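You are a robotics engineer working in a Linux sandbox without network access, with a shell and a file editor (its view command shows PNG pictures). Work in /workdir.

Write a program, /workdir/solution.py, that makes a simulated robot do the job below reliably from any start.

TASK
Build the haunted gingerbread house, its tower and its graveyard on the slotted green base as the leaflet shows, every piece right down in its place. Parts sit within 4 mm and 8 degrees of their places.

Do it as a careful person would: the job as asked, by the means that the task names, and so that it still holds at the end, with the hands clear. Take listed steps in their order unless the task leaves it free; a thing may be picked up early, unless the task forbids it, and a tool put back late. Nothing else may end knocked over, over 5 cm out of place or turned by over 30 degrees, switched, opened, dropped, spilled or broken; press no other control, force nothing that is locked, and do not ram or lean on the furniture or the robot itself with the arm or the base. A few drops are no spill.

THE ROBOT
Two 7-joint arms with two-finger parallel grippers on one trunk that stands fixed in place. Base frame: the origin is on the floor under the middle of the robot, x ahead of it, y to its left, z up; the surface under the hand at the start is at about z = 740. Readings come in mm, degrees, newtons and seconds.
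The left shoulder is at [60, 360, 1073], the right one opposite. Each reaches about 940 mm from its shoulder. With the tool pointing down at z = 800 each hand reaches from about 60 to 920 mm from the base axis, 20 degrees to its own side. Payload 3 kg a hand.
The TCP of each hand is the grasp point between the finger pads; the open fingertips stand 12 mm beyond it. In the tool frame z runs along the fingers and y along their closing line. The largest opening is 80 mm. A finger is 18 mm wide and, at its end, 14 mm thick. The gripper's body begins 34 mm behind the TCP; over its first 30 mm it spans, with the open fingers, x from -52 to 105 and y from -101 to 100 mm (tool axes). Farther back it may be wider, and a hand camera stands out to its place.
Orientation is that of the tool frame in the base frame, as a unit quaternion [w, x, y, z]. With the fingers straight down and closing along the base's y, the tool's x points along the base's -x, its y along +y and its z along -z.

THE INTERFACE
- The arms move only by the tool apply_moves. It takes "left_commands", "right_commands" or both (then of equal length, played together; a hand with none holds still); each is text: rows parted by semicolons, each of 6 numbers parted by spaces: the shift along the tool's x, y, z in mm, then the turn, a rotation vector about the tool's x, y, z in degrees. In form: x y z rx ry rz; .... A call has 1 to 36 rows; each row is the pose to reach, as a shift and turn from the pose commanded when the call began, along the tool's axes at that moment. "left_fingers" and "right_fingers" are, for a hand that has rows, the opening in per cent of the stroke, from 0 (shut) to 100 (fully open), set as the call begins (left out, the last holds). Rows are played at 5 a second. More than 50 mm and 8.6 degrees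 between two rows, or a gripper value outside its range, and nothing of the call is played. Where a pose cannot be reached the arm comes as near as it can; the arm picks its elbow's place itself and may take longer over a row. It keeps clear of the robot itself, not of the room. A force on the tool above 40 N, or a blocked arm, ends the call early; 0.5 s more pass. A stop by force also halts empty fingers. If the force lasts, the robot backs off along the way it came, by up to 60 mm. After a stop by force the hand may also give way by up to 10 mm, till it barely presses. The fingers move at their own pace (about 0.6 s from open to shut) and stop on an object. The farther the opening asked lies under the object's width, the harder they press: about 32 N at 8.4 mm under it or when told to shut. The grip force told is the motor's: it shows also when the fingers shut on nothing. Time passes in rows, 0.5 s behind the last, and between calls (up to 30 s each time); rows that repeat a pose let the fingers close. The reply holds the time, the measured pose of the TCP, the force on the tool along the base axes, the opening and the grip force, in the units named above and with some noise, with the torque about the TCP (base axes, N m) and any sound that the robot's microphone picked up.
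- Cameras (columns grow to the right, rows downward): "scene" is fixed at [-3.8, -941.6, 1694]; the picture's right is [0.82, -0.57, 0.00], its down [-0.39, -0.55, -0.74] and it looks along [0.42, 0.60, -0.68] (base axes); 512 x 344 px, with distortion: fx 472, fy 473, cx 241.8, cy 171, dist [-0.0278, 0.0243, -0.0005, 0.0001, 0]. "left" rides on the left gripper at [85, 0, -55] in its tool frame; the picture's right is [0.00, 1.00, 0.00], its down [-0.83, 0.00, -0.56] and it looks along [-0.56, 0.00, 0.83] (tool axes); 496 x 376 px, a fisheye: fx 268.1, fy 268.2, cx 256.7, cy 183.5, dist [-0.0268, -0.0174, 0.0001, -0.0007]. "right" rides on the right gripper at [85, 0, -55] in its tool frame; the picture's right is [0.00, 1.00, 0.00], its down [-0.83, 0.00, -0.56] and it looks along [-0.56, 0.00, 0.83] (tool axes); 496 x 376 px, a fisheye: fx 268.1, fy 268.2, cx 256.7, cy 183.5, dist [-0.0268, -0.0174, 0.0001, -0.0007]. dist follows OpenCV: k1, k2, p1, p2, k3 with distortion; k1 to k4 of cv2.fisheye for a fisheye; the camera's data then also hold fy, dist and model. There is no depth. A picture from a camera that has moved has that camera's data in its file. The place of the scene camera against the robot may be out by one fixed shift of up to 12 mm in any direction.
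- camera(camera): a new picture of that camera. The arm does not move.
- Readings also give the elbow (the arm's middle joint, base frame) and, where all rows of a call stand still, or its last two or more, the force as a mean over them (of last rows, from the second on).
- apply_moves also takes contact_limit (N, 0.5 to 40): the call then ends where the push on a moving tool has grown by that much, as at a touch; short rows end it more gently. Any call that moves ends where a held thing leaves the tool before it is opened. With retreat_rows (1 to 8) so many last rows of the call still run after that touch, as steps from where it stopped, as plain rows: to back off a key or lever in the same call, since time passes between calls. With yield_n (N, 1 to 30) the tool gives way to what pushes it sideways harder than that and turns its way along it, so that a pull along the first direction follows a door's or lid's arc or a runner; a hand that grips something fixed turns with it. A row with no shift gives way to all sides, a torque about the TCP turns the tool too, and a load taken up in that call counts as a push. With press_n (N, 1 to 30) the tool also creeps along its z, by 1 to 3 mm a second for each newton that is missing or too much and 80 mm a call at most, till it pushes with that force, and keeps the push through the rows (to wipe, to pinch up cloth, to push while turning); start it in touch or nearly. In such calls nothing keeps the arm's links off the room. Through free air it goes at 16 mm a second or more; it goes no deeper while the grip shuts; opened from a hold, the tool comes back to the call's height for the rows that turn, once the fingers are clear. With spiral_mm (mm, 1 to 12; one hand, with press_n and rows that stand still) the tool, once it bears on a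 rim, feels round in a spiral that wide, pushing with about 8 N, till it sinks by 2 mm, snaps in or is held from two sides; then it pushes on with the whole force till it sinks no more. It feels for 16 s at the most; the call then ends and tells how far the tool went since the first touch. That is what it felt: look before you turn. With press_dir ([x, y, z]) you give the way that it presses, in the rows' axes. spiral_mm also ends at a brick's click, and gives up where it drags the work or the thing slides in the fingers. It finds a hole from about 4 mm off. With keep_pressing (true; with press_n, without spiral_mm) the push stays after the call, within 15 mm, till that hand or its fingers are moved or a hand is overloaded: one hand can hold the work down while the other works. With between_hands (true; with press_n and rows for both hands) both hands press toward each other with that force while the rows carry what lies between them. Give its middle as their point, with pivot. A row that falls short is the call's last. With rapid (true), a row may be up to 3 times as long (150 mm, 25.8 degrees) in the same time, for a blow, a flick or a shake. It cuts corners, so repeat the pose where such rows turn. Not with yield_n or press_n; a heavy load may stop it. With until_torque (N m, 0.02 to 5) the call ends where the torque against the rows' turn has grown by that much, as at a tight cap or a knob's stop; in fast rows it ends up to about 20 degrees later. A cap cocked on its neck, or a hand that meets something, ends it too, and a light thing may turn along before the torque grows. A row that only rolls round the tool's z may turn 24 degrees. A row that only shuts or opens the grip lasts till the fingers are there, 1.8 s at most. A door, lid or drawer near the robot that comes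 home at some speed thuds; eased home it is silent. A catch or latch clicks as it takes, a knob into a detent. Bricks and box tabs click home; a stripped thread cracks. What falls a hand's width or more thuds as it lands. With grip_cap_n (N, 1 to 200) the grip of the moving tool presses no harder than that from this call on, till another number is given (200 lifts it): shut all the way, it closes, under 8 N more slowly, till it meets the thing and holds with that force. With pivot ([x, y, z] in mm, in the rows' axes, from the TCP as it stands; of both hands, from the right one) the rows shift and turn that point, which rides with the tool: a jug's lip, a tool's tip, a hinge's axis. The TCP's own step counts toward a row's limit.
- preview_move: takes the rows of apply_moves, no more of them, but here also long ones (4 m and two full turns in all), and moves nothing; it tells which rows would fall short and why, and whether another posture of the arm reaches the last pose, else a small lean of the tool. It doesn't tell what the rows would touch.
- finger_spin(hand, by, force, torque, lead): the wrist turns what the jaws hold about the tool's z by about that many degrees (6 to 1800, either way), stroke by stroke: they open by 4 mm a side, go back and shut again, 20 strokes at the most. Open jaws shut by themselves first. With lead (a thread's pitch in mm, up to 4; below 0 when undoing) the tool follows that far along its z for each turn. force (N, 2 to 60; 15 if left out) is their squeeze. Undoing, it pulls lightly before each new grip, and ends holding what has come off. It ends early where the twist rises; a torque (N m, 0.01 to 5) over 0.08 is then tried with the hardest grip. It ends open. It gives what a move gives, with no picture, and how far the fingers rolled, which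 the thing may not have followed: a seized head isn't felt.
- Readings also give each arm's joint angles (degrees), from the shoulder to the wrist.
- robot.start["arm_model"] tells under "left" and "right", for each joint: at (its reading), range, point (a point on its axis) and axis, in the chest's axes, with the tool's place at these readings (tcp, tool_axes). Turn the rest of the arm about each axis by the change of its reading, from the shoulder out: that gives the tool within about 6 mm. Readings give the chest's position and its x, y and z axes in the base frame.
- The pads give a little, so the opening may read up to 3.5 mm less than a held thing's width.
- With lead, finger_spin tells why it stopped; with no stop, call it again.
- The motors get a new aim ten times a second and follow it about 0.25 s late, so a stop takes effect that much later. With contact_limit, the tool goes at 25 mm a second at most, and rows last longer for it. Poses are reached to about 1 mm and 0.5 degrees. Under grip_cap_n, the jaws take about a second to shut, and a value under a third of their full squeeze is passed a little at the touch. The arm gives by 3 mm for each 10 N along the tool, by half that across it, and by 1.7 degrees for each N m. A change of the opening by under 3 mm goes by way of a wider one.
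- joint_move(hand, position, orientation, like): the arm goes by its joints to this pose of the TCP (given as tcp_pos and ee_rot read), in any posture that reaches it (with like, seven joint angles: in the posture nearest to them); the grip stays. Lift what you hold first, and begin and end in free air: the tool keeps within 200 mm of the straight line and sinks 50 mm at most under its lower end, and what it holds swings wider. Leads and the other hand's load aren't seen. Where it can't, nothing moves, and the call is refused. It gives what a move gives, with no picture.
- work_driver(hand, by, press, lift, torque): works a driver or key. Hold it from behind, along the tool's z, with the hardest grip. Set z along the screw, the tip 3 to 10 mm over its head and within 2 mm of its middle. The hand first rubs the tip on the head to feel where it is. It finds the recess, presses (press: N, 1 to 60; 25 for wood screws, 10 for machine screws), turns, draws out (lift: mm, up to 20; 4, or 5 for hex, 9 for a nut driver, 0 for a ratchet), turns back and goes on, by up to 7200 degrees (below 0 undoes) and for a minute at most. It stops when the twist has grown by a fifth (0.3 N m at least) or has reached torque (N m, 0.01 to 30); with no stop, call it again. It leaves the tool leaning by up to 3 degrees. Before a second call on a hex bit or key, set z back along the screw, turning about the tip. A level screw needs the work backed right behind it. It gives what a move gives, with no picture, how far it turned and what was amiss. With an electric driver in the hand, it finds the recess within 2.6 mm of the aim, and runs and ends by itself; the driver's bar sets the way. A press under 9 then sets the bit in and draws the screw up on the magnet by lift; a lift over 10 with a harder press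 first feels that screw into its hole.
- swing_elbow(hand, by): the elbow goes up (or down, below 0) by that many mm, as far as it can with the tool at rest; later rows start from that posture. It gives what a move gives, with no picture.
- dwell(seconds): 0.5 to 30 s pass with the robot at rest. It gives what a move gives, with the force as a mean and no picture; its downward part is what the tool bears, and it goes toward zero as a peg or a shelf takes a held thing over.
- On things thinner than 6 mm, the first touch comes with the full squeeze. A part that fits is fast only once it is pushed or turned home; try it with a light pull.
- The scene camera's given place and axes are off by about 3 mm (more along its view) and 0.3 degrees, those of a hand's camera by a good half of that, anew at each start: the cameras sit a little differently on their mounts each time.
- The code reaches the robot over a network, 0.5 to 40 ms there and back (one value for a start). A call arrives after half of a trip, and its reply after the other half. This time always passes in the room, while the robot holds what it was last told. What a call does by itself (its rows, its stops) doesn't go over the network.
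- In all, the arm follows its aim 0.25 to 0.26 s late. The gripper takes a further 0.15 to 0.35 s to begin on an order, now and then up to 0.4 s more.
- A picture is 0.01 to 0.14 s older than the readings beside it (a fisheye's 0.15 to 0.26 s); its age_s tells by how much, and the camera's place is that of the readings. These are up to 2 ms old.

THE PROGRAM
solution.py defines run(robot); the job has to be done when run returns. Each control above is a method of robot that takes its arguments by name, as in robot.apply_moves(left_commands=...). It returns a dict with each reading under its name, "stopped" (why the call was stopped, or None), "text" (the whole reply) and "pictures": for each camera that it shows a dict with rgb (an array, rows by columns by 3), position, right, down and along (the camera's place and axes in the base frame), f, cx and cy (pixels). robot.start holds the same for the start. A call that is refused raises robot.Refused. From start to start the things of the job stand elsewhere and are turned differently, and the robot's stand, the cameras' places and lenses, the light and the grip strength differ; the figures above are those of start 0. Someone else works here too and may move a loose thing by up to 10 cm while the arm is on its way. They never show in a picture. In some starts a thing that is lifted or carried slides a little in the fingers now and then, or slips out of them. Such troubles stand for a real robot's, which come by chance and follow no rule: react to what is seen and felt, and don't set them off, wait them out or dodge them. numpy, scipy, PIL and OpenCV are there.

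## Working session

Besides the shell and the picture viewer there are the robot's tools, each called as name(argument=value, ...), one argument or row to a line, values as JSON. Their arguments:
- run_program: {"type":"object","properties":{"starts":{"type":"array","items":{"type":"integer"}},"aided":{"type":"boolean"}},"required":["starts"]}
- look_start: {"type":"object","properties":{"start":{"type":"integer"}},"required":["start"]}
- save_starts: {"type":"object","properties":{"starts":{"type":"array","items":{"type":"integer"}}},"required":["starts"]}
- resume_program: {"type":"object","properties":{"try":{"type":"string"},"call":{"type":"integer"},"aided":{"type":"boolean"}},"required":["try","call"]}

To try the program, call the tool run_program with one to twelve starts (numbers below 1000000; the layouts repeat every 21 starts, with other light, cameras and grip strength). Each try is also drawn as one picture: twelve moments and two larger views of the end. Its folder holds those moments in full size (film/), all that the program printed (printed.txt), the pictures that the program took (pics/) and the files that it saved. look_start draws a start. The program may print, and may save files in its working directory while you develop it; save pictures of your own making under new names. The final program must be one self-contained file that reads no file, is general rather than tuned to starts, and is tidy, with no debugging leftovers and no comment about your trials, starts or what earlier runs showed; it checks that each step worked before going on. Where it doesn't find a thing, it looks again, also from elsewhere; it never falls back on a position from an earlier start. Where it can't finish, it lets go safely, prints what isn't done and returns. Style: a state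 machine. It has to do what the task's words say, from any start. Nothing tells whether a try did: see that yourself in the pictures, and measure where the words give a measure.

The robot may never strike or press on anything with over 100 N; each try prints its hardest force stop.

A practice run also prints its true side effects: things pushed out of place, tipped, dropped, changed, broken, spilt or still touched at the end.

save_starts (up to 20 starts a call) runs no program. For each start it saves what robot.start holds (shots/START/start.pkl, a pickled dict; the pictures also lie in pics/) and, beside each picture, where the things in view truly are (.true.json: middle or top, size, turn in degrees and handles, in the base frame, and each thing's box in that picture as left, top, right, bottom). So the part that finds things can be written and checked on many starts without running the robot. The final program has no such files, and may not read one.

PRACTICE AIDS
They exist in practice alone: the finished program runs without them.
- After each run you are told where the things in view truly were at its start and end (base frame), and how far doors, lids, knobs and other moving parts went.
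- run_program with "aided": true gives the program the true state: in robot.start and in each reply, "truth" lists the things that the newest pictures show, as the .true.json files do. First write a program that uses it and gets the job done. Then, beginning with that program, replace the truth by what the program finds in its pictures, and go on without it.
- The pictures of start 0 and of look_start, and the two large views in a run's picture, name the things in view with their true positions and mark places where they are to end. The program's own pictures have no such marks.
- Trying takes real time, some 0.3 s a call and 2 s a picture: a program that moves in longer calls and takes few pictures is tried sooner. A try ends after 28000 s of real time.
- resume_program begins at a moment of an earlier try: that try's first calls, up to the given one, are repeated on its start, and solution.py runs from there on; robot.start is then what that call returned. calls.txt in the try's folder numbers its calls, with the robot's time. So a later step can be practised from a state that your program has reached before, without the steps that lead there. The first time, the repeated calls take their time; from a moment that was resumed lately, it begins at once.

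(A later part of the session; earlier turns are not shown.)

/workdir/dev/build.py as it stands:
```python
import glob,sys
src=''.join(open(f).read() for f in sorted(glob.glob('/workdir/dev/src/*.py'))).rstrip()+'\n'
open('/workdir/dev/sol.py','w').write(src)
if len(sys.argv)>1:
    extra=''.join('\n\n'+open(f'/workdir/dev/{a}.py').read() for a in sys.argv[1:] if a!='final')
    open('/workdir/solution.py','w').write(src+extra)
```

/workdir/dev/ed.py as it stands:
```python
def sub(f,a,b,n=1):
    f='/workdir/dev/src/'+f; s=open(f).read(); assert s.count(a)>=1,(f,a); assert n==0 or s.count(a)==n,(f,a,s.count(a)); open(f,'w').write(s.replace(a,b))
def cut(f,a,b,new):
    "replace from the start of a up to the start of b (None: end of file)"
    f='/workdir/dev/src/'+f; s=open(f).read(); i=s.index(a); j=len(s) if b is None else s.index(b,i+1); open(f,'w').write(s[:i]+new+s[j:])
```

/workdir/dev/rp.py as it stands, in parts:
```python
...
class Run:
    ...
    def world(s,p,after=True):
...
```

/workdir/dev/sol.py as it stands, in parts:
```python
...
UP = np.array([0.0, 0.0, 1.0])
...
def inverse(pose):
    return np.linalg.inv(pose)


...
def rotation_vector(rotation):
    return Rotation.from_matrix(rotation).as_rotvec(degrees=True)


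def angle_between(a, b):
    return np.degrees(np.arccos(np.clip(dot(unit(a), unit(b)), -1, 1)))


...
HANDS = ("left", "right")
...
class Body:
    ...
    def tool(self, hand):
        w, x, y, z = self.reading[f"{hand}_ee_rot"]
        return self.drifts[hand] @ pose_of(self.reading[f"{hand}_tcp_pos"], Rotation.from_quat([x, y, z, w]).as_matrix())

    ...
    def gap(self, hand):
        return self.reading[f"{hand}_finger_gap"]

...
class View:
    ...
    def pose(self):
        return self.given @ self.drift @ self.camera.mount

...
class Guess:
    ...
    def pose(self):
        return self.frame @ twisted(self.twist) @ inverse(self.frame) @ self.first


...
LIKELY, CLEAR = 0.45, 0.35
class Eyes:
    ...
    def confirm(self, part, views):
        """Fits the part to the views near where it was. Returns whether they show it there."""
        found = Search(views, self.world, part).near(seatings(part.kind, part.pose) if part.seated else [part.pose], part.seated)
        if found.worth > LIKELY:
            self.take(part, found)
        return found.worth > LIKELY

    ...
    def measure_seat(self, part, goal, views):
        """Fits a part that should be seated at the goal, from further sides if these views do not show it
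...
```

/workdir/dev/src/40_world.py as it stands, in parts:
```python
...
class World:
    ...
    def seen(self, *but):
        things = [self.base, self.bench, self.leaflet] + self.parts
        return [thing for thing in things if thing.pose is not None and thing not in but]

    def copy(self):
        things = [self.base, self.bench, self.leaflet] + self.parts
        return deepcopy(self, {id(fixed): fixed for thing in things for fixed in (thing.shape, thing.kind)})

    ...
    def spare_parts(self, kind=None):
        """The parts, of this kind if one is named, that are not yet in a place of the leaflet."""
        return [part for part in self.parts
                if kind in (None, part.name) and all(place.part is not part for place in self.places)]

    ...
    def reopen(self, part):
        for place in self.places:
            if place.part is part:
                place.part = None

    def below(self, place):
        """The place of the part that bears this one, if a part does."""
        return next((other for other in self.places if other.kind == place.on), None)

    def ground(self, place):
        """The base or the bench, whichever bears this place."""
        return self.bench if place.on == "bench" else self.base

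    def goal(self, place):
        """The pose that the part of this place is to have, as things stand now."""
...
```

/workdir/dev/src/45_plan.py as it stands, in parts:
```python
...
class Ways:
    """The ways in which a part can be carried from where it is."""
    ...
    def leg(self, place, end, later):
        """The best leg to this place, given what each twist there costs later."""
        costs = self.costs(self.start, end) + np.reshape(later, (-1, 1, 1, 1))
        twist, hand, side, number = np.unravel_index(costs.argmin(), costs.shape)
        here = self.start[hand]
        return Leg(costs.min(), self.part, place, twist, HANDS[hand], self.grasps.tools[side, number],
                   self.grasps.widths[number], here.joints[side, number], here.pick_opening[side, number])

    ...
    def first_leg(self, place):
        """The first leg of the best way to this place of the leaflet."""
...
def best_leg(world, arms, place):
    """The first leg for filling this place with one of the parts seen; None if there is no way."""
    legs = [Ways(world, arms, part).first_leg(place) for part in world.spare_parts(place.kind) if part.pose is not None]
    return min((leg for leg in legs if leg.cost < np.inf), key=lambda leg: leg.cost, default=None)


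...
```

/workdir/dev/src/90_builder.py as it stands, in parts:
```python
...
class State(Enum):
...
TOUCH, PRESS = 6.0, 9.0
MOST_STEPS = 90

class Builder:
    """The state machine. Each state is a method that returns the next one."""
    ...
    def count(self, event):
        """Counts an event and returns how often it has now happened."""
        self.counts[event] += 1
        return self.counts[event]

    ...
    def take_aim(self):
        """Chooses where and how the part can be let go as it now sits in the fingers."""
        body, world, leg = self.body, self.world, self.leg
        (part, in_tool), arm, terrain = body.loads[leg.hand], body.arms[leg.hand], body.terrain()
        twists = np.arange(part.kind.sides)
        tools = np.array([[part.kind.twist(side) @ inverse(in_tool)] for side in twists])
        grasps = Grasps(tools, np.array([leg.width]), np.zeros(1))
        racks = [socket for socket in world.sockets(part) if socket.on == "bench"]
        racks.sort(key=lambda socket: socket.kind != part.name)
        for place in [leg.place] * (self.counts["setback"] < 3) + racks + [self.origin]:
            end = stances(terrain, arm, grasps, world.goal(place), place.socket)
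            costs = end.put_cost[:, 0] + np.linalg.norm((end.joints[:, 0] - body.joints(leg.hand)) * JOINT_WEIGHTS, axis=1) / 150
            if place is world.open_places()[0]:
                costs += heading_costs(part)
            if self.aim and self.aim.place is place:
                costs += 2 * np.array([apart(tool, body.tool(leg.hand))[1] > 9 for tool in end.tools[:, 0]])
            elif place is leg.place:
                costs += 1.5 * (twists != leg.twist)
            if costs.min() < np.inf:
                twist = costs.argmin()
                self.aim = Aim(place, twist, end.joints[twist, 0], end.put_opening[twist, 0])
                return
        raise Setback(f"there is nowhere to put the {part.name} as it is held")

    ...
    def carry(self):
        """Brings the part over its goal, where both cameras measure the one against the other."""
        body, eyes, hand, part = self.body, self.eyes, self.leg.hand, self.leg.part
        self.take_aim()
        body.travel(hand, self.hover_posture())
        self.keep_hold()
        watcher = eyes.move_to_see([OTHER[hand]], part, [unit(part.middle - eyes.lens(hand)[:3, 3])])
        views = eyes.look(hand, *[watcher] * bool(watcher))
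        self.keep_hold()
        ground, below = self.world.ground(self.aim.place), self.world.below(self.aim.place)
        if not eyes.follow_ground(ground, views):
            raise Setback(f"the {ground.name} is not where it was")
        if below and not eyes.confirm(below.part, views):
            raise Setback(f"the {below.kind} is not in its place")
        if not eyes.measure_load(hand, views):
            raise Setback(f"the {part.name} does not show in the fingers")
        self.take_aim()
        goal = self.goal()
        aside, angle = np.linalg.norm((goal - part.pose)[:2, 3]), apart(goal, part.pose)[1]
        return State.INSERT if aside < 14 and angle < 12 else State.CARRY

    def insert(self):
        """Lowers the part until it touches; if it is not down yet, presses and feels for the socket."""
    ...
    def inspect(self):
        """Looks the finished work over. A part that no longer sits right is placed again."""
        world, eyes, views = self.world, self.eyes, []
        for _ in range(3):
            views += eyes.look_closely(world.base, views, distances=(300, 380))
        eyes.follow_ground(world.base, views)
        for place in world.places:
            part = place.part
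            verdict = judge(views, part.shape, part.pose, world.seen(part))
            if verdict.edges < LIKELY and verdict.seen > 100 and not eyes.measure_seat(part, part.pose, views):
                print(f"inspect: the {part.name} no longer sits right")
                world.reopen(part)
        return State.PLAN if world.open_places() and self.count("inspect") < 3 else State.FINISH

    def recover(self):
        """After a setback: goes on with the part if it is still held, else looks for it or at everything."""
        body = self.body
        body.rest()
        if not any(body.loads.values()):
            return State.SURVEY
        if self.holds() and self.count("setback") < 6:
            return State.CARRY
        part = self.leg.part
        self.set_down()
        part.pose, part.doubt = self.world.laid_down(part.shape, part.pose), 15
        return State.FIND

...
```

```bash
cd /workdir/dev; export OMP_NUM_THREADS=1; cat > /tmp/e4.py <<'EOF'
import sys; sys.path.insert(0,'/workdir/dev')
from ed import *
sub('90_builder.py','''        for place in world.places:
            part = place.part
            verdict = judge(views, part.shape, part.pose, world.seen(part))
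            if verdict.edges < LIKELY and verdict.seen > 100 and not eyes.measure_seat(part, part.pose, views):
                print(f"inspect: the {part.name} no longer sits right")
                world.reopen(part)
''','''        for place in world.places[::-1]:
            part = place.part
            verdict = judge(views, part.shape, part.pose, world.seen(part))
            if verdict.edges > LIKELY or verdict.seen < 100 or world.bears(place):
                continue
            if not eyes.measure_seat(part, part.pose, views):
                print(f"inspect: the {part.name} no longer sits right")
                world.reopen(part)
''')
sub('90_builder.py','''        if below and not eyes.confirm(below.part, views):
            raise''','''        if below and not eyes.confirm(below.part, views):
            if self.counts["setback"] >= PATIENCE - 1:
                self.world.reopen(below.part)
            raise''')
sub('90_builder.py','(self.counts["setback"] < 3)','(self.counts["setback"] < PATIENCE)')
sub('90_builder.py','self.count("setback") < 6','self.count("setback") < 2 * PATIENCE')
sub('90_builder.py','MOST_STEPS = 90','PATIENCE, MOST_STEPS = 3, 90')
sub('40_world.py','''    def ground(self, place):''','''    def bears(self, place):
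        """Whether a part has been put on or over the part of this place."""
        return any(other.part and (other.on == place.kind or (other.kind == "roof" and place.step < other.step))
                   for other in self.places)

    def ground(self, place):''')
sub('45_plan.py','''    legs = [Ways(world, arms, part).first_leg(place) for part in world.spare_parts(place.kind) if part.pose is not None]
''','''    parts = [part for part in world.spare_parts(place.kind) if part.pose is not None]
    there = [part for part in parts if np.linalg.norm((part.pose - world.goal(place))[:3, 3]) < 25]
    legs = [Ways(world, arms, part).first_leg(place) for part in there or parts]
''')
EOF
python /tmp/e4.py
cat > hooks.py <<'EOF'
import time, pickle, resource, builtins, traceback
_T0=time.time(); _LOG=[]; _B=[None]; _F=open('dbg.txt','w')
def _p(*a): builtins.print(*a,file=_F,flush=True)
def print(*a): _p('!!',*a); builtins.print(*a)
def _r(a,n=1): return np.round(np.asarray(a,float),n).tolist()
def _tw(a,b):
    d=inverse(a)@b; return _r(np.r_[d[:3,3],rotation_vector(d[:3,:3])])
def _wrap(cls,name,after):
    f=getattr(cls,name)
    def g(self,*a,**k):
        r=f(self,*a,**k); after(self,r,*a,**k); return r
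    setattr(cls,name,g)
def _state(name):
    f=getattr(Builder,name)
    def g(self):
        c=time.process_time(); _B[0]=self
        try: r=f(self); return r
        finally:
            l=self.leg
            _p(f"[{self.body.reading['clock']:.0f}s c{_N[0]} p{_N[1]} cpu{time.process_time()-c:.1f}] {name}"+(f" {l.part.name} {l.hand} cost {l.cost:.1f} w{l.width:.0f} lean {angle_between((l.part.pose@l.grasp)[:3,2],-UP):.0f} -> {l.place.on} {l.place.kind} step {l.place.step}" if l and name=='plan' and l.part.pose is not None else ''))
            w=self.world
            _LOG.append((name,_N[0],_N[1],[(t.pose,t.seated,t.faced,t.doubt) for t in [w.base,w.bench,w.leaflet]+w.parts],[w.parts.index(p.part) if p.part else None for p in w.places],{h:(c.mount,c.tints) for h,c in self.eyes.cameras.items()} if name=='survey' else None))
            pickle.dump((_LOG,_V),open('log.pkl','wb'))
    setattr(Builder,name,g)
for _n in State:
    if _n is not State.DONE: _state(_n.name.lower())
_N=[0,0]; _V=[]
class _Robot:
    def __init__(s,r): s.r=r; s.start=r.start; s.Refused=r.Refused
    def __getattr__(s,n):
        def g(**k):
            _N[0]+=1; _N[1]+=n=='camera'
            r=getattr(s.r,n)(**k)
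            if n=='apply_moves' and (r['stopped'] or 'press_n' in k):
                h='left' if 'left_commands' in k else 'right'
                _p('      stop:',str(r['stopped'])[:70],'F',r[h+'_contact_force'],'spiral' if 'spiral_mm' in k else 'press' if 'press_n' in k else '',[v for q,v in r.items() if 'first touch' in q])
            snd=[(q,v) for q,v in r.items() if 'sound' in q or 'heard' in q]
            if snd: _p('      sound',snd)
            return r
        return g
def _look(self,r,*hands):
    b=self.body; w=self.world
    for h,v in zip(hands,r): _V.append((h,[(b.gap(x),b.tool(x)) for x in HANDS],[t.pose for t in [w.base,w.bench,w.leaflet]+w.parts],self.cameras[h].mount,{x:(w.parts.index(l[0]),l[1]) for x,l in b.loads.items() if l},v.drift))
_wrap(Eyes,'look',_look)
_judge=judge; _last=[None]
def judge(views,shape,pose,others):
    _last[0]=_judge(views,shape,pose,others); return _last[0]
_found=[None]
_wrap(Search,'near',lambda s,r,*a:_found.__setitem__(0,r) if _found[0] is None or r.worth>_found[0].worth else None)
_wrap(Search,'best',lambda s,r,*a:_found.__setitem__(0,r))
def _moved(cls,name,get):
    f=getattr(cls,name)
    def g(self,*a,**k):
        _found[0]=None
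        t=get(self,*a); p=None if t.pose is None else t.pose.copy(); r=f(self,*a,**k); q=t.pose; v=_found[0].verdict if _found[0] else _last[0]
        _p(f"    {name} {t.name} p{_N[1]}",r,_tw(p,q) if p is not None and q is not None and name!='search' else None if q is None else (_r(q[:3,3]),round(angle_between(q[:3,2],UP)),t.seated),f"e{v.edges:.2f} n{v.seen:.0f}" if v else '',f"w{_found[0].worth:.2f}" if _found[0] else '', f'faced {t.faced:.1f}' if t.faced else '')
        return r
    setattr(cls,name,g)
for _n in ('follow_ground','confirm','search','measure_seat','find_ground'): _moved(Eyes,_n,lambda s,t,*a:t)
_moved(Eyes,'measure_load',lambda s,h,*a:s.body.loads[h][0])
_lg=Builder.let_go
def _let_go(self,o):
    h=self.leg.hand
    if self.aim: _p('    release',_tw(self.goal(),self.leg.part.pose),'F',self.body.reading[h+'_contact_force'],'gap',self.body.gap(h),'lean %.0f'%angle_between(self.body.tool(h)[:3,2],-UP))
    _lg(self,o)
Builder.let_go=_let_go
def run(robot):
    try: Builder(_Robot(robot)).run()
    except Exception: _p(traceback.format_exc()); raise
    w=_B[0].world
    _p('final',[(p.name,_r(p.middle,0)) for p in w.parts if p.pose is not None])
    print('sim %.0f s, real %.0f s, cpu %.0f s, mem %.0f MB'%(_B[0].body.reading['clock'],time.time()-_T0,time.process_time(),resource.getrusage(0).ru_maxrss/1000))
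EOF
python build.py hooks; python -m pyflakes sol.py 2>&1 | head; python -c "import sol"
```

```text
python3.13: No module named pyflakes
```

run_program(
  starts=[67,71,72,73,74,79],
)

```text
start 67: the program ran to its end; ended at 910 s after 493 calls; force stops 0; side effects: none; picture: runs/016_start67/film.png
truly, at the start (base frame, mm): slotted garden base middle [730.0, -42.0, 760.0], turned -90.0 degrees; door gable middle [740.0, 173.0, 813.0], turned -90.0 degrees; window gable middle [830.0, 173.0, 813.0], turned -90.0 degrees; side wall middle [685.0, 173.0, 789.0], turned -90.0 degrees; side wall middle [740.0, 278.0, 789.0], turned -90.0 degrees; biscuit tree middle [830.0, 278.0, 805.0], turned -90.0 degrees; fence middle [630.0, 173.0, 775.0], turned -90.0 degrees; fence middle [685.0, 278.0, 775.0], turned -90.0 degrees; gravestone middle [618.0, -237.0, 778.0], turned -90.0 degrees; gravestone middle [618.0, -295.0, 778.0], turned -90.0 degrees; gravestone middle [618.0, -353.0, 778.0], turned -90.0 degrees; chocolate roof middle [900.0, -339.0, 783.0], turned 28.0 degrees; chimney middle [692.0, -428.0, 769.0], turned -126.0 degrees; wide tower drum middle [583.0, -161.0, 783.0], turned 174.0 degrees; slim tower drum middle [570.0, -324.0, 777.0], turned -92.0 degrees; spire middle [884.0, -98.0, 781.0], turned -24.0 degrees
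truly, at the end (base frame, mm): slotted garden base middle [730.0, -42.0, 760.0], turned -90.0 degrees; door gable middle [726.0, -17.0, 817.0], turned -90.0 degrees; window gable middle [795.0, -17.0, 817.0], turned -90.0 degrees; side wall middle [760.0, -58.0, 793.0], turned 0.0 degrees; side wall middle [760.0, 25.0, 793.0], turned 0.0 degrees; biscuit tree middle [830.0, 278.0, 805.0], turned -90.0 degrees; fence middle [630.0, 173.0, 775.0], turned -90.0 degrees; fence middle [685.0, 278.0, 775.0], turned -90.0 degrees; gravestone middle [618.0, -237.0, 778.0], turned -90.0 degrees; gravestone middle [618.0, -295.0, 778.0], turned -90.0 degrees; gravestone middle [618.0, -353.0, 778.0], turned -90.0 degrees; chocolate roof middle [761.0, -17.0, 858.0], turned 90.0 degrees; chimney middle [762.0, -17.0, 903.0], turned 179.0 degrees; wide tower drum middle [773.0, -114.0, 790.0], turned 178.0 degrees; slim tower drum middle [773.0, -114.0, 836.0], turned -2.0 degrees; spire middle [774.0, -114.0, 880.0], turned 62.0 degrees
pick: the right arm was stopped on its way: the arm fell short
not done: step 7, pumpkin
not done: step 7, ghost
not done: step 7, tree
not done: step 8, gravestone
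not done: step 8, gravestone
not done: step 8, gravestone
not done: step 9, fence
not done: step 9, fence
sim 910 s, real 1190 s, cpu 178 s, mem 359 MB

start 71: the program ran to its end; ended at 950 s after 509 calls; force stops 0; side effects: none; picture: runs/016_start71/film.png
truly, at the start (base frame, mm): slotted garden base middle [680.0, 8.0, 760.0], turned -90.0 degrees; door gable middle [690.0, 223.0, 813.0], turned -90.0 degrees; window gable middle [780.0, 223.0, 813.0], turned -90.0 degrees; side wall middle [635.0, 223.0, 789.0], turned -90.0 degrees; side wall middle [690.0, 328.0, 789.0], turned -90.0 degrees; biscuit tree middle [780.0, 328.0, 805.0], turned -90.0 degrees; fence middle [580.0, 223.0, 775.0], turned -90.0 degrees; fence middle [635.0, 328.0, 775.0], turned -90.0 degrees; gravestone middle [568.0, -187.0, 778.0], turned -90.0 degrees; gravestone middle [568.0, -245.0, 778.0], turned -90.0 degrees; gravestone middle [568.0, -303.0, 778.0], turned -90.0 degrees; chocolate roof middle [820.0, -289.0, 783.0], turned 8.0 degrees; chimney middle [532.0, -203.0, 769.0], turned 175.0 degrees; wide tower drum middle [654.0, -404.0, 771.0], turned -165.0 degrees; slim tower drum middle [828.0, -44.0, 777.0], turned -88.0 degrees; spire middle [735.0, -195.0, 781.0], turned 9.0 degrees
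truly, at the end (base frame, mm): slotted garden base middle [680.0, 8.0, 760.0], turned -90.0 degrees; door gable middle [675.0, 33.0, 817.0], turned -90.0 degrees; window gable middle [745.0, 33.0, 817.0], turned -90.0 degrees; side wall middle [710.0, -8.0, 793.0], turned 0.0 degrees; side wall middle [710.0, 75.0, 793.0], turned 0.0 degrees; biscuit tree middle [780.0, 328.0, 805.0], turned -90.0 degrees; fence middle [580.0, 223.0, 775.0], turned -90.0 degrees; fence middle [635.0, 328.0, 775.0], turned -90.0 degrees; gravestone middle [568.0, -187.0, 778.0], turned -90.0 degrees; gravestone middle [568.0, -245.0, 778.0], turned -90.0 degrees; gravestone middle [568.0, -303.0, 778.0], turned -90.0 degrees; chocolate roof middle [710.0, 33.0, 859.0], turned 90.0 degrees; chimney middle [709.0, 33.0, 903.0], turned -89.0 degrees; wide tower drum middle [722.0, -63.0, 790.0], turned 1.0 degrees; slim tower drum middle [721.0, -63.0, 836.0], turned -179.0 degrees; spire middle [721.0, -63.0, 880.0], turned 119.0 degrees
carry: the right arm was stopped on its way: the arm fell short
carry: the right arm was stopped on its way: the arm fell short
carry: the right arm was stopped on its way: the arm fell short
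pick: the right arm was stopped on its way: the arm fell short
pick: the right arm was stopped on its way: the arm fell short
not done: step 7, ghost
not done: step 7, tree
not done: step 8, gravestone
not done: step 8, gravestone
not done: step 8, gravestone
not done: step 9, fence
not done: step 9, fence
sim 950 s, real 1217 s, cpu 194 s, mem 363 MB

start 72: the program ran to its end; ended at 1245 s after 667 calls; force stops 0; side effects: none; picture: runs/016_start72/film.png
truly, at the start (base frame, mm): slotted garden base middle [730.0, -42.0, 760.0], turned -90.0 degrees; door gable middle [740.0, 173.0, 813.0], turned -90.0 degrees; window gable middle [830.0, 173.0, 813.0], turned -90.0 degrees; side wall middle [685.0, 173.0, 789.0], turned -90.0 degrees; side wall middle [740.0, 278.0, 789.0], turned -90.0 degrees; biscuit tree middle [830.0, 278.0, 805.0], turned -90.0 degrees; fence middle [630.0, 173.0, 775.0], turned -90.0 degrees; fence middle [685.0, 278.0, 775.0], turned -90.0 degrees; gravestone middle [618.0, -237.0, 778.0], turned -90.0 degrees; gravestone middle [618.0, -295.0, 778.0], turned -90.0 degrees; gravestone middle [618.0, -353.0, 778.0], turned -90.0 degrees; chocolate roof middle [847.0, -301.0, 788.0], turned -96.0 degrees; chimney middle [735.0, -468.0, 757.0], turned 44.0 degrees; wide tower drum middle [863.0, 50.0, 783.0], turned 33.0 degrees; slim tower drum middle [601.0, -95.0, 777.0], turned -79.0 degrees; spire middle [571.0, -269.0, 781.0], turned -78.0 degrees
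truly, at the end (base frame, mm): slotted garden base middle [731.0, -41.0, 760.0], turned -90.0 degrees; door gable middle [726.0, -17.0, 817.0], turned -90.0 degrees; window gable middle [796.0, -17.0, 817.0], turned -90.0 degrees; side wall middle [761.0, -58.0, 793.0], turned 0.0 degrees; side wall middle [761.0, -17.0, 772.0], turned -179.0 degrees; biscuit tree middle [771.0, 69.0, 809.0], turned -90.0 degrees; fence middle [655.0, -111.0, 779.0], turned -90.0 degrees; fence middle [655.0, 49.0, 779.0], turned 90.0 degrees; gravestone middle [695.0, -73.0, 782.0], turned -90.0 degrees; gravestone middle [694.0, -150.0, 782.0], turned 90.0 degrees; gravestone middle [695.0, -111.0, 782.0], turned -90.0 degrees; chocolate roof middle [760.0, -17.0, 858.0], turned -90.0 degrees; chimney middle [760.0, -17.0, 903.0], turned -90.0 degrees; wide tower drum middle [773.0, -112.0, 790.0], turned -180.0 degrees; slim tower drum middle [773.0, -112.0, 836.0], turned 1.0 degrees; spire middle [772.0, -113.0, 880.0], turned 149.0 degrees
carry: the left arm was stopped on its way: stopped in row 16 (left hand): the held thing left the tool; the commanded pose is now the measured one
pick: the right arm was stopped on its way: the arm fell short
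carry: the left arm was stopped on its way: the arm fell short
sim 1245 s, real 1643 s, cpu 204 s, mem 375 MB

start 73: the program ran to its end; ended at 1833 s after 950 calls; force stops 0; side effects: none; picture: runs/016_start73/film.png
truly, at the start (base frame, mm): slotted garden base middle [580.0, 58.0, 760.0], turned -90.0 degrees; door gable middle [590.0, 273.0, 813.0], turned -90.0 degrees; window gable middle [680.0, 273.0, 813.0], turned -90.0 degrees; side wall middle [535.0, 273.0, 789.0], turned -90.0 degrees; side wall middle [590.0, 378.0, 789.0], turned -90.0 degrees; biscuit tree middle [680.0, 378.0, 805.0], turned -90.0 degrees; fence middle [480.0, 273.0, 775.0], turned -90.0 degrees; fence middle [535.0, 378.0, 775.0], turned -90.0 degrees; gravestone middle [468.0, -137.0, 778.0], turned -90.0 degrees; gravestone middle [468.0, -195.0, 778.0], turned -90.0 degrees; gravestone middle [468.0, -253.0, 778.0], turned -90.0 degrees; chocolate roof middle [678.0, -204.0, 788.0], turned -90.0 degrees; chimney middle [461.0, -361.0, 757.0], turned -168.0 degrees; wide tower drum middle [696.0, -317.0, 783.0], turned -166.0 degrees; slim tower drum middle [545.0, -365.0, 765.0], turned -157.0 degrees; spire middle [621.0, -355.0, 769.0], turned -25.0 degrees
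truly, at the end (base frame, mm): slotted garden base middle [580.0, 58.0, 760.0], turned -90.0 degrees; door gable middle [574.0, 83.0, 817.0], turned -90.0 degrees; side wall middle [610.0, 42.0, 793.0], turned 0.0 degrees; biscuit tree middle [621.0, 169.0, 809.0], turned 90.0 degrees; fence middle [480.0, 273.0, 775.0], turned -90.0 degrees; fence middle [535.0, 378.0, 775.0], turned -90.0 degrees; gravestone middle [544.0, -11.0, 782.0], turned -90.0 degrees; gravestone middle [544.0, 26.0, 782.0], turned -89.0 degrees; gravestone middle [425.0, -243.0, 755.0], turned -74.0 degrees; chocolate roof middle [607.0, 83.0, 859.0], turned 90.0 degrees; chimney middle [607.0, 83.0, 903.0], turned 91.0 degrees; wide tower drum middle [622.0, -13.0, 790.0], turned 88.0 degrees; slim tower drum middle [622.0, -12.0, 836.0], turned 180.0 degrees; spire middle [622.0, -12.0, 880.0], turned 47.0 degrees; meringue ghost middle [546.0, 166.0, 784.0], turned -91.0 degrees; sugar pumpkin middle [540.0, 125.0, 778.0], turned -27.0 degrees
carry: the right arm was stopped on its way: the arm fell short
carry: the right arm was stopped on its way: the arm fell short
carry: the right arm was stopped on its way: the arm fell short
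carry: the slim drum is not in its place
carry: the slim drum is not in its place
carry: the slim drum is not in its place
carry: the left arm was stopped on its way: the arm fell short
carry: the left arm was stopped on its way: the arm fell short
carry: the left arm was stopped on its way: the arm fell short
carry: no free way for the left arm
carry: no free way for the left arm
carry: no free way for the left arm
find: the left arm was stopped on its way: the arm fell short
survey: the left arm was stopped on its way: the arm fell short
pick: the left arm was stopped on its way: the arm fell short
pick: the fingers met something at the gravestone
pick: the fingers met something at the gravestone
not done: step 8, gravestone
not done: step 9, fence
not done: step 9, fence
sim 1833 s, real 2430 s, cpu 353 s, mem 377 MB

start 74: the program ran to its end; ended at 2389 s after 1255 calls; force stops 0; side effects: none; picture: runs/016_start74/film.png
truly, at the start (base frame, mm): slotted garden base middle [580.0, 58.0, 760.0], turned -90.0 degrees; door gable middle [590.0, 273.0, 813.0], turned -90.0 degrees; window gable middle [680.0, 273.0, 813.0], turned -90.0 degrees; side wall middle [535.0, 273.0, 789.0], turned -90.0 degrees; side wall middle [590.0, 378.0, 789.0], turned -90.0 degrees; biscuit tree middle [680.0, 378.0, 805.0], turned -90.0 degrees; fence middle [480.0, 273.0, 775.0], turned -90.0 degrees; fence middle [535.0, 378.0, 775.0], turned -90.0 degrees; gravestone middle [468.0, -137.0, 778.0], turned -90.0 degrees; gravestone middle [468.0, -195.0, 778.0], turned -90.0 degrees; gravestone middle [468.0, -253.0, 778.0], turned -90.0 degrees; chocolate roof middle [678.0, -204.0, 788.0], turned -90.0 degrees; chimney middle [391.0, -181.0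, 757.0], turned -1.0 degrees; wide tower drum middle [428.0, -26.0, 783.0], turned 10.0 degrees; slim tower drum middle [430.0, 82.0, 777.0], turned -13.0 degrees; spire middle [661.0, -314.0, 781.0], turned 120.0 degrees
truly, at the end (base frame, mm): slotted garden base middle [580.0, 58.0, 760.0], turned -90.0 degrees; door gable middle [575.0, 83.0, 817.0], turned -89.0 degrees; window gable middle [645.0, 84.0, 817.0], turned -89.0 degrees; side wall middle [611.0, 42.0, 793.0], turned 1.0 degrees; side wall middle [610.0, 125.0, 793.0], turned -179.0 degrees; biscuit tree middle [619.0, 169.0, 809.0], turned 90.0 degrees; fence middle [480.0, 273.0, 775.0], turned -90.0 degrees; fence middle [535.0, 378.0, 775.0], turned -90.0 degrees; gravestone middle [468.0, -137.0, 778.0], turned -90.0 degrees; gravestone middle [468.0, -195.0, 778.0], turned -90.0 degrees; gravestone middle [468.0, -253.0, 778.0], turned -90.0 degrees; chocolate roof middle [609.0, 84.0, 859.0], turned 90.0 degrees; chimney middle [610.0, 83.0, 903.0], turned 90.0 degrees; wide tower drum middle [622.0, -14.0, 790.0], turned -1.0 degrees; slim tower drum middle [623.0, -13.0, 836.0], turned 88.0 degrees; spire middle [623.0, -13.0, 880.0], turned 153.0 degrees
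carry: the right arm was stopped on its way: the arm fell short
carry: the right arm was stopped on its way: the arm fell short
carry: the right arm was stopped on its way: the arm fell short
carry: the right arm was stopped on its way: the arm fell short
carry: the right arm was stopped on its way: the arm fell short
pick: the left arm was stopped on its way: the arm fell short
pick: no free way for the left arm
pick: no free way for the left arm
pick: no free way for the left arm
pick: no free way for the left arm
pick: no free way for the left arm
pick: no free way for the left arm
pick: no free way for the left arm
pick: no free way for the left arm
pick: no free way for the left arm
pick: no free way for the left arm
pick: no free way for the left arm
pick: no free way for the left arm
pick: no free way for the left arm
pick: no free way for the left arm
pick: no free way for the left arm
pick: no free way for the left arm
pick: no free way for the left arm
pick: no free way for the left arm
pick: no free way for the left arm
pick: no free way for the left arm
pick: no free way for the left arm
pick: no free way for the left arm
not done: step 8, gravestone
not done: step 8, gravestone
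not done: step 8, gravestone
not done: step 9, fence
not done: step 9, fence
sim 2389 s, real 3094 s, cpu 464 s, mem 379 MB

start 79: the program ran to its end; ended at 2908 s after 1512 calls; force stops 0; side effects: none; picture: runs/016_start79/film.png
truly, at the start (base frame, mm): slotted garden base middle [786.0, 111.0, 760.0], turned 1.0 degrees; door gable middle [740.0, 273.0, 813.0], turned -90.0 degrees; window gable middle [830.0, 273.0, 813.0], turned -90.0 degrees; side wall middle [685.0, 273.0, 789.0], turned -90.0 degrees; side wall middle [740.0, 378.0, 789.0], turned -90.0 degrees; biscuit tree middle [830.0, 378.0, 805.0], turned -90.0 degrees; fence middle [630.0, 273.0, 775.0], turned -90.0 degrees; fence middle [685.0, 378.0, 775.0], turned -90.0 degrees; gravestone middle [618.0, -137.0, 778.0], turned -90.0 degrees; gravestone middle [618.0, -195.0, 778.0], turned -90.0 degrees; gravestone middle [618.0, -253.0, 778.0], turned -90.0 degrees; chocolate roof middle [872.0, -248.0, 783.0], turned 167.0 degrees; chimney middle [667.0, -386.0, 750.0], turned -108.0 degrees; wide tower drum middle [817.0, -130.0, 783.0], turned -25.0 degrees; slim tower drum middle [770.0, -66.0, 768.0], turned 165.0 degrees; spire middle [566.0, -173.0, 781.0], turned -112.0 degrees
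truly, at the end (base frame, mm): slotted garden base middle [690.0, 56.0, 760.0], turned -21.0 degrees; door gable middle [664.0, 60.0, 817.0], turned -22.0 degrees; window gable middle [690.0, 125.0, 817.0], turned -22.0 degrees; side wall middle [716.0, 78.0, 793.0], turned -111.0 degrees; side wall middle [639.0, 109.0, 793.0], turned 68.0 degrees; biscuit tree middle [602.0, 134.0, 809.0], turned -22.0 degrees; fence middle [630.0, 273.0, 775.0], turned -90.0 degrees; fence middle [685.0, 378.0, 775.0], turned -90.0 degrees; gravestone middle [618.0, -253.0, 778.0], turned -90.0 degrees; gravestone middle [617.0, -196.0, 778.0], turned -89.0 degrees; gravestone middle [706.0, 11.0, 782.0], turned -22.0 degrees; chocolate roof middle [678.0, 94.0, 858.0], turned 158.0 degrees; chimney middle [678.0, 94.0, 903.0], turned -112.0 degrees; wide tower drum middle [772.0, 68.0, 790.0], turned -22.0 degrees; slim tower drum middle [748.0, 34.0, 785.0], turned 2.0 degrees; spire middle [669.0, -73.0, 766.0], turned -158.0 degrees
carry: the right arm was stopped on its way: the arm fell short
carry: the right arm was stopped on its way: the arm fell short
carry: the right arm was stopped on its way: the arm fell short
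carry: the left arm was stopped on its way: the arm fell short
carry: the left arm was stopped on its way: the arm fell short
carry: the left arm was stopped on its way: the arm fell short
carry: the left arm was stopped on its way: the arm fell short
carry: the left arm was stopped on its way: the arm fell short
carry: the left arm was stopped on its way: the arm fell short
carry: the left arm was stopped on its way: the arm fell short
carry: the left arm was stopped on its way: the arm fell short
carry: the left arm was stopped on its way: the arm fell short
carry: there is nowhere to put the slim drum as it is held
carry: there is nowhere to put the slim drum as it is held
carry: there is nowhere to put the slim drum as it is held
carry: the left arm was stopped on its way: the arm fell short
pick: the fingers met something at the gravestone
lift: the gravestone has left the fingers
pick: the fingers met something at the gravestone
lift: the gravestone has left the fingers
pick: the fingers met something at the gravestone
pick: the fingers did not close on the gravestone
lift: the gravestone has left the fingers
lift: the gravestone has left the fingers
lift: the gravestone has left the fingers
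lift: the gravestone has left the fingers
find: the left arm was stopped on its way: the arm fell short
insert: the gravestone stopped 5 mm short
pick: the fingers met something at the gravestone
not done: step 8, gravestone
not done: step 8, gravestone
not done: step 9, fence
not done: step 9, fence
sim 2908 s, real 4123 s, cpu 711 s, mem 364 MB
```

```bash
cd /workdir/runs; cut -c1-150 016_start67/dbg.txt | head -150
```

```text
    find_ground base p2 True ([729.1, -43.0, 768.0], 0, False) e0.48 n2263 w0.68 
    find_ground bench p2 True ([732.1, -42.7, 764.5], 0, False) e0.74 n1345 w0.94 
    find_ground base p11 True [0.5, 1.4, 0.0, 0.0, -0.0, -0.9] e0.53 n10565 w0.78 
    find_ground bench p11 True [0.4, -1.7, 0.0, 0.0, -0.0, 0.1] e0.52 n8245 w0.74 
    find_ground leaflet p11 True ([996.5, 9.5, 740.0], 0, False) e0.70 n2097 w0.76 
    confirm window gable p11 True [-0.2, 0.1, -0.0, -0.3, -0.1, -0.0] e0.60 n2604 w0.89 
    confirm door gable p11 True [-0.4, -0.1, 0.1, -0.3, -0.1, 0.2] e0.57 n2413 w0.83 
    confirm side wall p11 True [-0.4, -0.1, 0.0, -0.0, -0.0, 0.2] e0.60 n951 w0.86 
    confirm side wall p11 True [-0.5, 0.2, -0.1, 0.0, 0.0, 0.2] e0.58 n1525 w0.81 
    confirm tree p11 True [-0.4, -0.5, -0.6, 0.2, -0.1, -0.1] e0.82 n666 w1.03 
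    confirm fence p11 True [-0.3, 0.3, 0.1, 0.7, -0.1, 0.2] e0.77 n617 w0.89 
    confirm fence p11 True [-0.3, -0.1, 0.0, -0.2, 0.1, 0.1] e0.70 n453 w0.89 
    confirm gravestone p11 True [-0.1, 0.1, -0.0, -0.0, -0.0, -0.1] e0.87 n287 w0.91 
    confirm gravestone p11 True [0.0, 0.2, -0.0, -0.1, 0.0, 0.0] e0.85 n209 w0.87 
    confirm gravestone p11 True [0.2, 0.1, 0.0, -0.2, 0.0, 0.1] e0.78 n169 w0.80 
    search roof p11 True ([896.1, -341.2, 746.6], 6, False) e0.81 n1054 w1.13 
    search spire p11 True ([883.6, -98.3, 761.5], 0, False) e0.77 n487 w1.02 
    search wide drum p11 True ([582.8, -161.9, 761.5], 0, False) e0.78 n697 w1.19 faced 40.9
    search slim drum p11 True ([570.4, -324.9, 761.5], 0, False) e0.75 n288 w1.01 faced 22.9
    search chimney p11 True ([692.8, -428.8, 761.9], 0, False) e0.74 n361 w0.87 
    search pumpkin p11 True ([892.7, -163.2, 761.5], 0, False) e0.83 n309 w1.03 faced 1.5
    search ghost p11 True ([566.7, -100.8, 761.8], 0, False) e0.71 n411 w1.03 faced 1.0
    search roof p12 True ([896.3, -340.7, 746.7], 6, False) e0.88 n1417 w1.16 
    search spire p13 True ([883.6, -98.2, 761.5], 0, False) e0.70 n613 w0.98 
    search wide drum p14 True ([582.2, -162.0, 761.5], 0, False) e0.71 n872 w1.12 faced 44.1
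    search slim drum p15 True ([570.7, -324.7, 761.5], 0, False) e0.62 n514 w0.86 faced 34.5
    search chimney p16 True ([692.9, -428.5, 762.2], 0, False) e0.81 n601 w1.03 
    search pumpkin p17 True ([893.0, -162.7, 761.5], 0, False) e0.70 n430 w1.01 faced 2.4
    search ghost p18 True ([566.8, -100.5, 761.5], 0, False) e0.64 n538 w0.97 faced 1.0
    confirm ghost p19 True [1.0, 0.5, 0.2, -0.0, 0.0, -1.5] e0.63 n333 w0.89 faced 1.3
[132s c60 p19 cpu48.1] survey
[132s c60 p19 cpu9.6] plan spire right cost 1.3 w42 lean 30 -> bench spire step 0
    confirm spire p20 True [-0.0, 1.0, 0.3, -0.0, 0.0, -0.0] e0.76 n255 w0.93 
[167s c68 p20 cpu0.3] pick
[168s c69 p20 cpu0.0] lift
    follow_ground bench p22 True [0.0, 0.1, 0.0, -0.0, -0.0, 0.0] e0.93 n1438  
    measure_load spire p22 True [0.0, 0.3, 0.0, -0.1, -0.3, 0.0] e0.28 n404  
[183s c75 p22 cpu2.0] carry
      stop: stopped in row 9 (right hand): the force on the tool changed by as muc F [-0.1, 0.8, -0.2]  []
    release [0.5, -0.2, 0.8, 0.1, -0.2, 0.0] F [-0.1, 0.8, -0.2] gap 40.6 lean 1
[191s c80 p22 cpu0.0] insert
[191s c80 p22 cpu0.0] check
[191s c80 p22 cpu1.3] plan side wall right cost 0.5 w61 lean 20 -> base side wall step 2
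    confirm side wall p23 True [-0.2, 1.4, -1.1, -1.4, -0.1, 0.3] e0.94 n689 w1.07 
[208s c88 p23 cpu0.4] pick
[209s c89 p23 cpu0.0] lift
    follow_ground base p25 True [-0.0, -0.0, 0.0, -0.0, -0.0, -0.0] e0.91 n3149  
    measure_load side wall p25 True [0.8, -0.3, 0.5, 0.7, -0.0, -0.7] e0.78 n1244  
[219s c94 p25 cpu1.6] carry
      stop: stopped in row 9 (right hand): the force on the tool changed by as muc F [-0.8, 0.3, -0.7]  []
    release [0.2, 0.2, -0.3, -0.0, 0.1, 0.0] F [-0.8, 0.3, -0.7] gap 60.6 lean 19
[227s c99 p25 cpu0.0] insert
    follow_ground base p27 True [0.0, 0.0, 0.0, -0.0, -0.0, -0.0] e0.94 n3228  
    measure_seat side wall p27 True [0.5, -0.4, 0.1, -0.4, -0.4, 0.4] e0.72 n1139 w0.85 
[228s c102 p27 cpu0.5] check
[228s c102 p27 cpu1.0] plan side wall left cost 1.4 w7 lean 30 -> base side wall step 2
    confirm side wall p28 True [-0.5, -0.1, -0.0, -0.3, -0.1, -0.6] e0.52 n633 w0.84 
[237s c108 p28 cpu0.3] pick
[238s c109 p28 cpu0.0] lift
    follow_ground base p30 True [0.1, 0.1, 0.0, -0.0, -0.0, -0.0] e0.80 n3407  
    measure_load side wall p30 True [-5.1, -0.3, -0.3, 0.2, -0.4, 0.1] e0.40 n1071  
[258s c116 p30 cpu3.0] carry
    release [0.3, 0.0, -0.3, -0.0, -0.5, 0.3] F [-0.5, 0.6, 4.8] gap 6.6 lean 30
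[269s c124 p30 cpu0.0] insert
    follow_ground base p32 True [0.1, 0.1, 0.0, -0.0, -0.0, -0.0] e0.81 n3416  
    measure_seat side wall p32 True [-0.5, 0.3, 0.3, 0.3, 0.4, 0.2] e0.50 n1124 w0.60 
[270s c127 p32 cpu0.5] check
[270s c127 p32 cpu0.9] plan window gable left cost 1.0 w7 lean 30 -> base window gable step 2
    confirm window gable p33 True [0.2, -0.6, -0.1, 0.4, 0.1, -0.2] e0.80 n603 w1.14 
[285s c136 p33 cpu1.2] pick
[286s c137 p33 cpu0.0] lift
    follow_ground base p35 True [0.2, 0.1, 0.0, -0.0, -0.0, -0.0] e0.88 n3562  
    measure_load window gable p35 True [-0.4, -1.4, -0.4, -0.6, 0.2, 0.3] e0.45 n1247  
[300s c144 p35 cpu2.1] carry
      stop: stopped in row 5 (left hand): the force on the tool changed by as much F [-1.2, 0.4, 0.6]  []
      stop: stopped in row 1 (left hand): it sank and bears again, or is held from F [0.6, 0.4, 0.8] spiral [[-3.0, 0.0, -9.4]]
    release [0.4, -1.9, 0.3, 0.5, 0.0, -0.1] F [0.6, 0.4, 0.8] gap 6.5 lean 30
[313s c153 p35 cpu0.0] insert
    follow_ground base p37 True [0.1, 0.1, 0.0, -0.0, -0.0, -0.0] e0.89 n3373  
    measure_seat window gable p37 True [-0.1, 2.5, -0.4, 0.3, -0.1, -0.1] e0.80 n950 w1.00 
[314s c156 p37 cpu0.4] check
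[314s c156 p37 cpu0.9] plan door gable left cost 0.0 w7 lean 0 -> base door gable step 3
    confirm door gable p38 True [-0.1, 0.9, -0.1, 0.5, 0.1, 0.1] e0.61 n781 w0.99 
[333s c166 p38 cpu0.3] pick
[335s c167 p38 cpu0.0] lift
    follow_ground base p40 True [-0.2, 0.0, 0.0, -0.0, -0.0, -0.0] e0.86 n2730  
    measure_load door gable p40 True [0.5, 0.3, 0.9, -0.1, -0.7, 0.1] e0.54 n1236  
[345s c173 p40 cpu2.2] carry
      stop: stopped in row 9 (left hand): the force on the tool changed by as much F [0.1, -1.2, 0.5]  []
    release [-0.1, 0.8, 1.4, 0.1, -0.1, 0.2] F [0.1, -1.2, 0.5] gap 6.6 lean 0
[353s c178 p40 cpu0.0] insert
    follow_ground base p42 True [-0.1, 0.0, 0.0, -0.0, -0.0, -0.0] e0.87 n2689  
    measure_seat door gable p42 True [-0.0, -0.3, -1.2, -0.1, 0.1, -0.1] e0.64 n1005 w0.88 
[354s c181 p42 cpu0.4] check
[354s c181 p42 cpu0.5] plan roof right cost 0.8 w22 lean 24 -> base roof step 4
[357s c182 p42 cpu0.1] pick
!! pick: the right arm was stopped on its way: the arm fell short
[358s c183 p42 cpu0.0] recover
    find_ground base p52 True [0.0, 0.0, -0.0, -0.0, 0.0, 0.0] e0.86 n8368 w1.16 
    find_ground bench p52 True [0.5, 0.5, 0.0, 0.0, -0.0, -0.1] e0.90 n6830 w1.20 
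    find_ground leaflet p52 True [0.1, 1.3, 0.0, -0.0, -0.0, -0.3] e0.67 n1531 w0.78 
    confirm roof p52 True [-0.1, -0.8, -0.1, -0.2, 0.2, -0.4] e0.80 n1519 w1.13 
    confirm spire p52 True [1.1, 3.3, -0.5, -10.4, 1.4, 10.7] e0.76 n768 w0.92 
    confirm wide drum p52 True [0.8, 0.5, 0.0, -0.1, -0.1, -1.5] e0.75 n843 w1.15 faced 52.7
    confirm slim drum p52 True [-0.7, -0.3, 0.0, 0.0, -0.0, -3.0] e0.74 n395 w1.06 faced 31.7
    confirm chimney p52 True [-0.4, -0.4, 0.1, 0.0, 0.1, -0.4] e0.78 n331 w0.92 
    confirm pumpkin p52 True [-0.3, -0.5, -0.0, -0.0, 0.0, 0.0] e0.84 n406 w1.07 faced 2.1
    confirm tree p52 True [-0.2, 0.2, -0.8, -0.3, 0.0, -0.5] e0.84 n968 w1.06 
    confirm fence p52 True [-0.6, -0.3, 0.0, -0.4, -0.0, -0.0] e0.64 n503 w0.72 
    confirm fence p52 True [-0.3, -0.2, -0.0, 0.1, -0.1, -0.0] e0.80 n1305 w1.10 
    confirm gravestone p52 True [0.2, -0.2, -0.1, 0.1, -0.0, 0.2] e0.82 n389 w0.91 
    confirm gravestone p52 True [0.2, -0.3, -0.1, 0.1, -0.0, 0.2] e0.75 n335 w0.83 
    confirm gravestone p52 True [0.3, -0.2, -0.1, 0.3, -0.0, 0.4] e0.75 n238 w0.83 
    confirm ghost p52 True [-0.8, -0.8, 0.0, -0.0, 0.0, -0.0] e0.69 n424 w0.98 faced 1.7
[423s c216 p52 cpu16.8] survey
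[423s c216 p52 cpu0.2] plan roof right cost 0.8 w22 lean 24 -> base roof step 4
    confirm roof p53 True [0.5, 1.3, 0.3, 0.4, -0.2, 0.4] e0.96 n880 w1.13 
[445s c224 p53 cpu0.2] pick
[447s c225 p53 cpu0.0] lift
    follow_ground base p55 True [0.1, 0.1, -0.0, 0.0, -0.0, -0.0] e0.74 n1204  
    measure_load roof p55 True [-0.1, -1.5, -0.8, -0.1, -0.0, -0.0] e0.79 n1222  
[457s c230 p55 cpu1.4] carry
      stop: stopped in row 9 (right hand): the force on the tool changed by as muc F [-1.0, -0.8, 0.6]  []
    release [0.5, -0.9, 0.6, 0.0, -0.1, 0.1] F [-1.0, -0.8, 0.6] gap 21.9 lean 30
[466s c238 p55 cpu0.0] insert
    follow_ground base p57 True [0.0, 0.1, -0.0, 0.0, -0.0, -0.0] e0.78 n1555  
    measure_seat roof p57 True [-0.7, -0.0, -0.5, 0.1, 0.2, -0.0] e0.84 n1169 w1.08 
[467s c241 p57 cpu0.4] check
[467s c241 p57 cpu2.0] plan wide drum right cost 0.1 w40 lean 0 -> base wide drum step 5
    confirm wide drum p58 True [1.2, -0.7, 0.0, 0.1, -0.1, 1.5] e0.90 n334 w1.27 faced 26.5
[477s c248 p58 cpu0.2] pick
[479s c249 p58 cpu0.0] lift
    follow_ground base p60 True [-0.4, 0.0, 0.0, 0.0, -0.0, 0.0] e0.78 n2435  
    measure_load wide drum p60 True [0.5, 0.2, -1.2, 0.4, 0.5, 1.4] e0.42 n401  faced 46.8
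[484s c254 p60 cpu1.9] carry
      stop: stopped in row 5 (right hand): the force on the tool changed by as muc F [0.0, 0.3, -0.3]  []
      stop: stopped in row 1 (right hand): it sank and bears again, or is held fro F [0.0, 0.0, 2.2] spiral [[0.2, -3.8, -9.5]]
    release [0.7, -3.4, 0.0, 0.2, -0.7, -0.1] F [0.0, 0.0, 2.2] gap 39.6 lean 1
[499s c263 p60 cpu0.0] insert
    follow_ground base p62 True [-0.2, 0.0, 0.0, 0.0, -0.0, 0.0] e0.82 n2439  
    measure_seat wide drum p62 True [-0.2, 1.9, -0.3, 0.7, 0.8, -1.4] e0.59 n410 w1.04 faced 39.3
[500s c266 p62 cpu0.4] check
[500s c266 p62 cpu1.8] plan slim drum right cost 0.0 w32 lean 0 -> wide drum slim drum step 5
    confirm slim drum p63 True [-2.4, 0.3, -0.0, -0.0, -0.0, 3.0] e0.87 n289 w1.14 faced 23.6
[514s c272 p63 cpu0.2] pick
[515s c273 p63 cpu0.0] lift
    follow_ground base p65 True [0.1, -0.2, 0.0, 0.0, -0.0, -0.0] e0.76 n1910  
    confirm wide drum p65 True [0.2, -0.8, 0.0, 0.2, -0.0, -0.0] e0.62 n324 w1.01 faced 29.4
    measure_load slim drum p65 True [-0.7, -0.8, -0.4, 0.6, 0.9, 1.4] e0.25 n422  faced 26.4
[527s c278 p65 cpu2.1] carry
```

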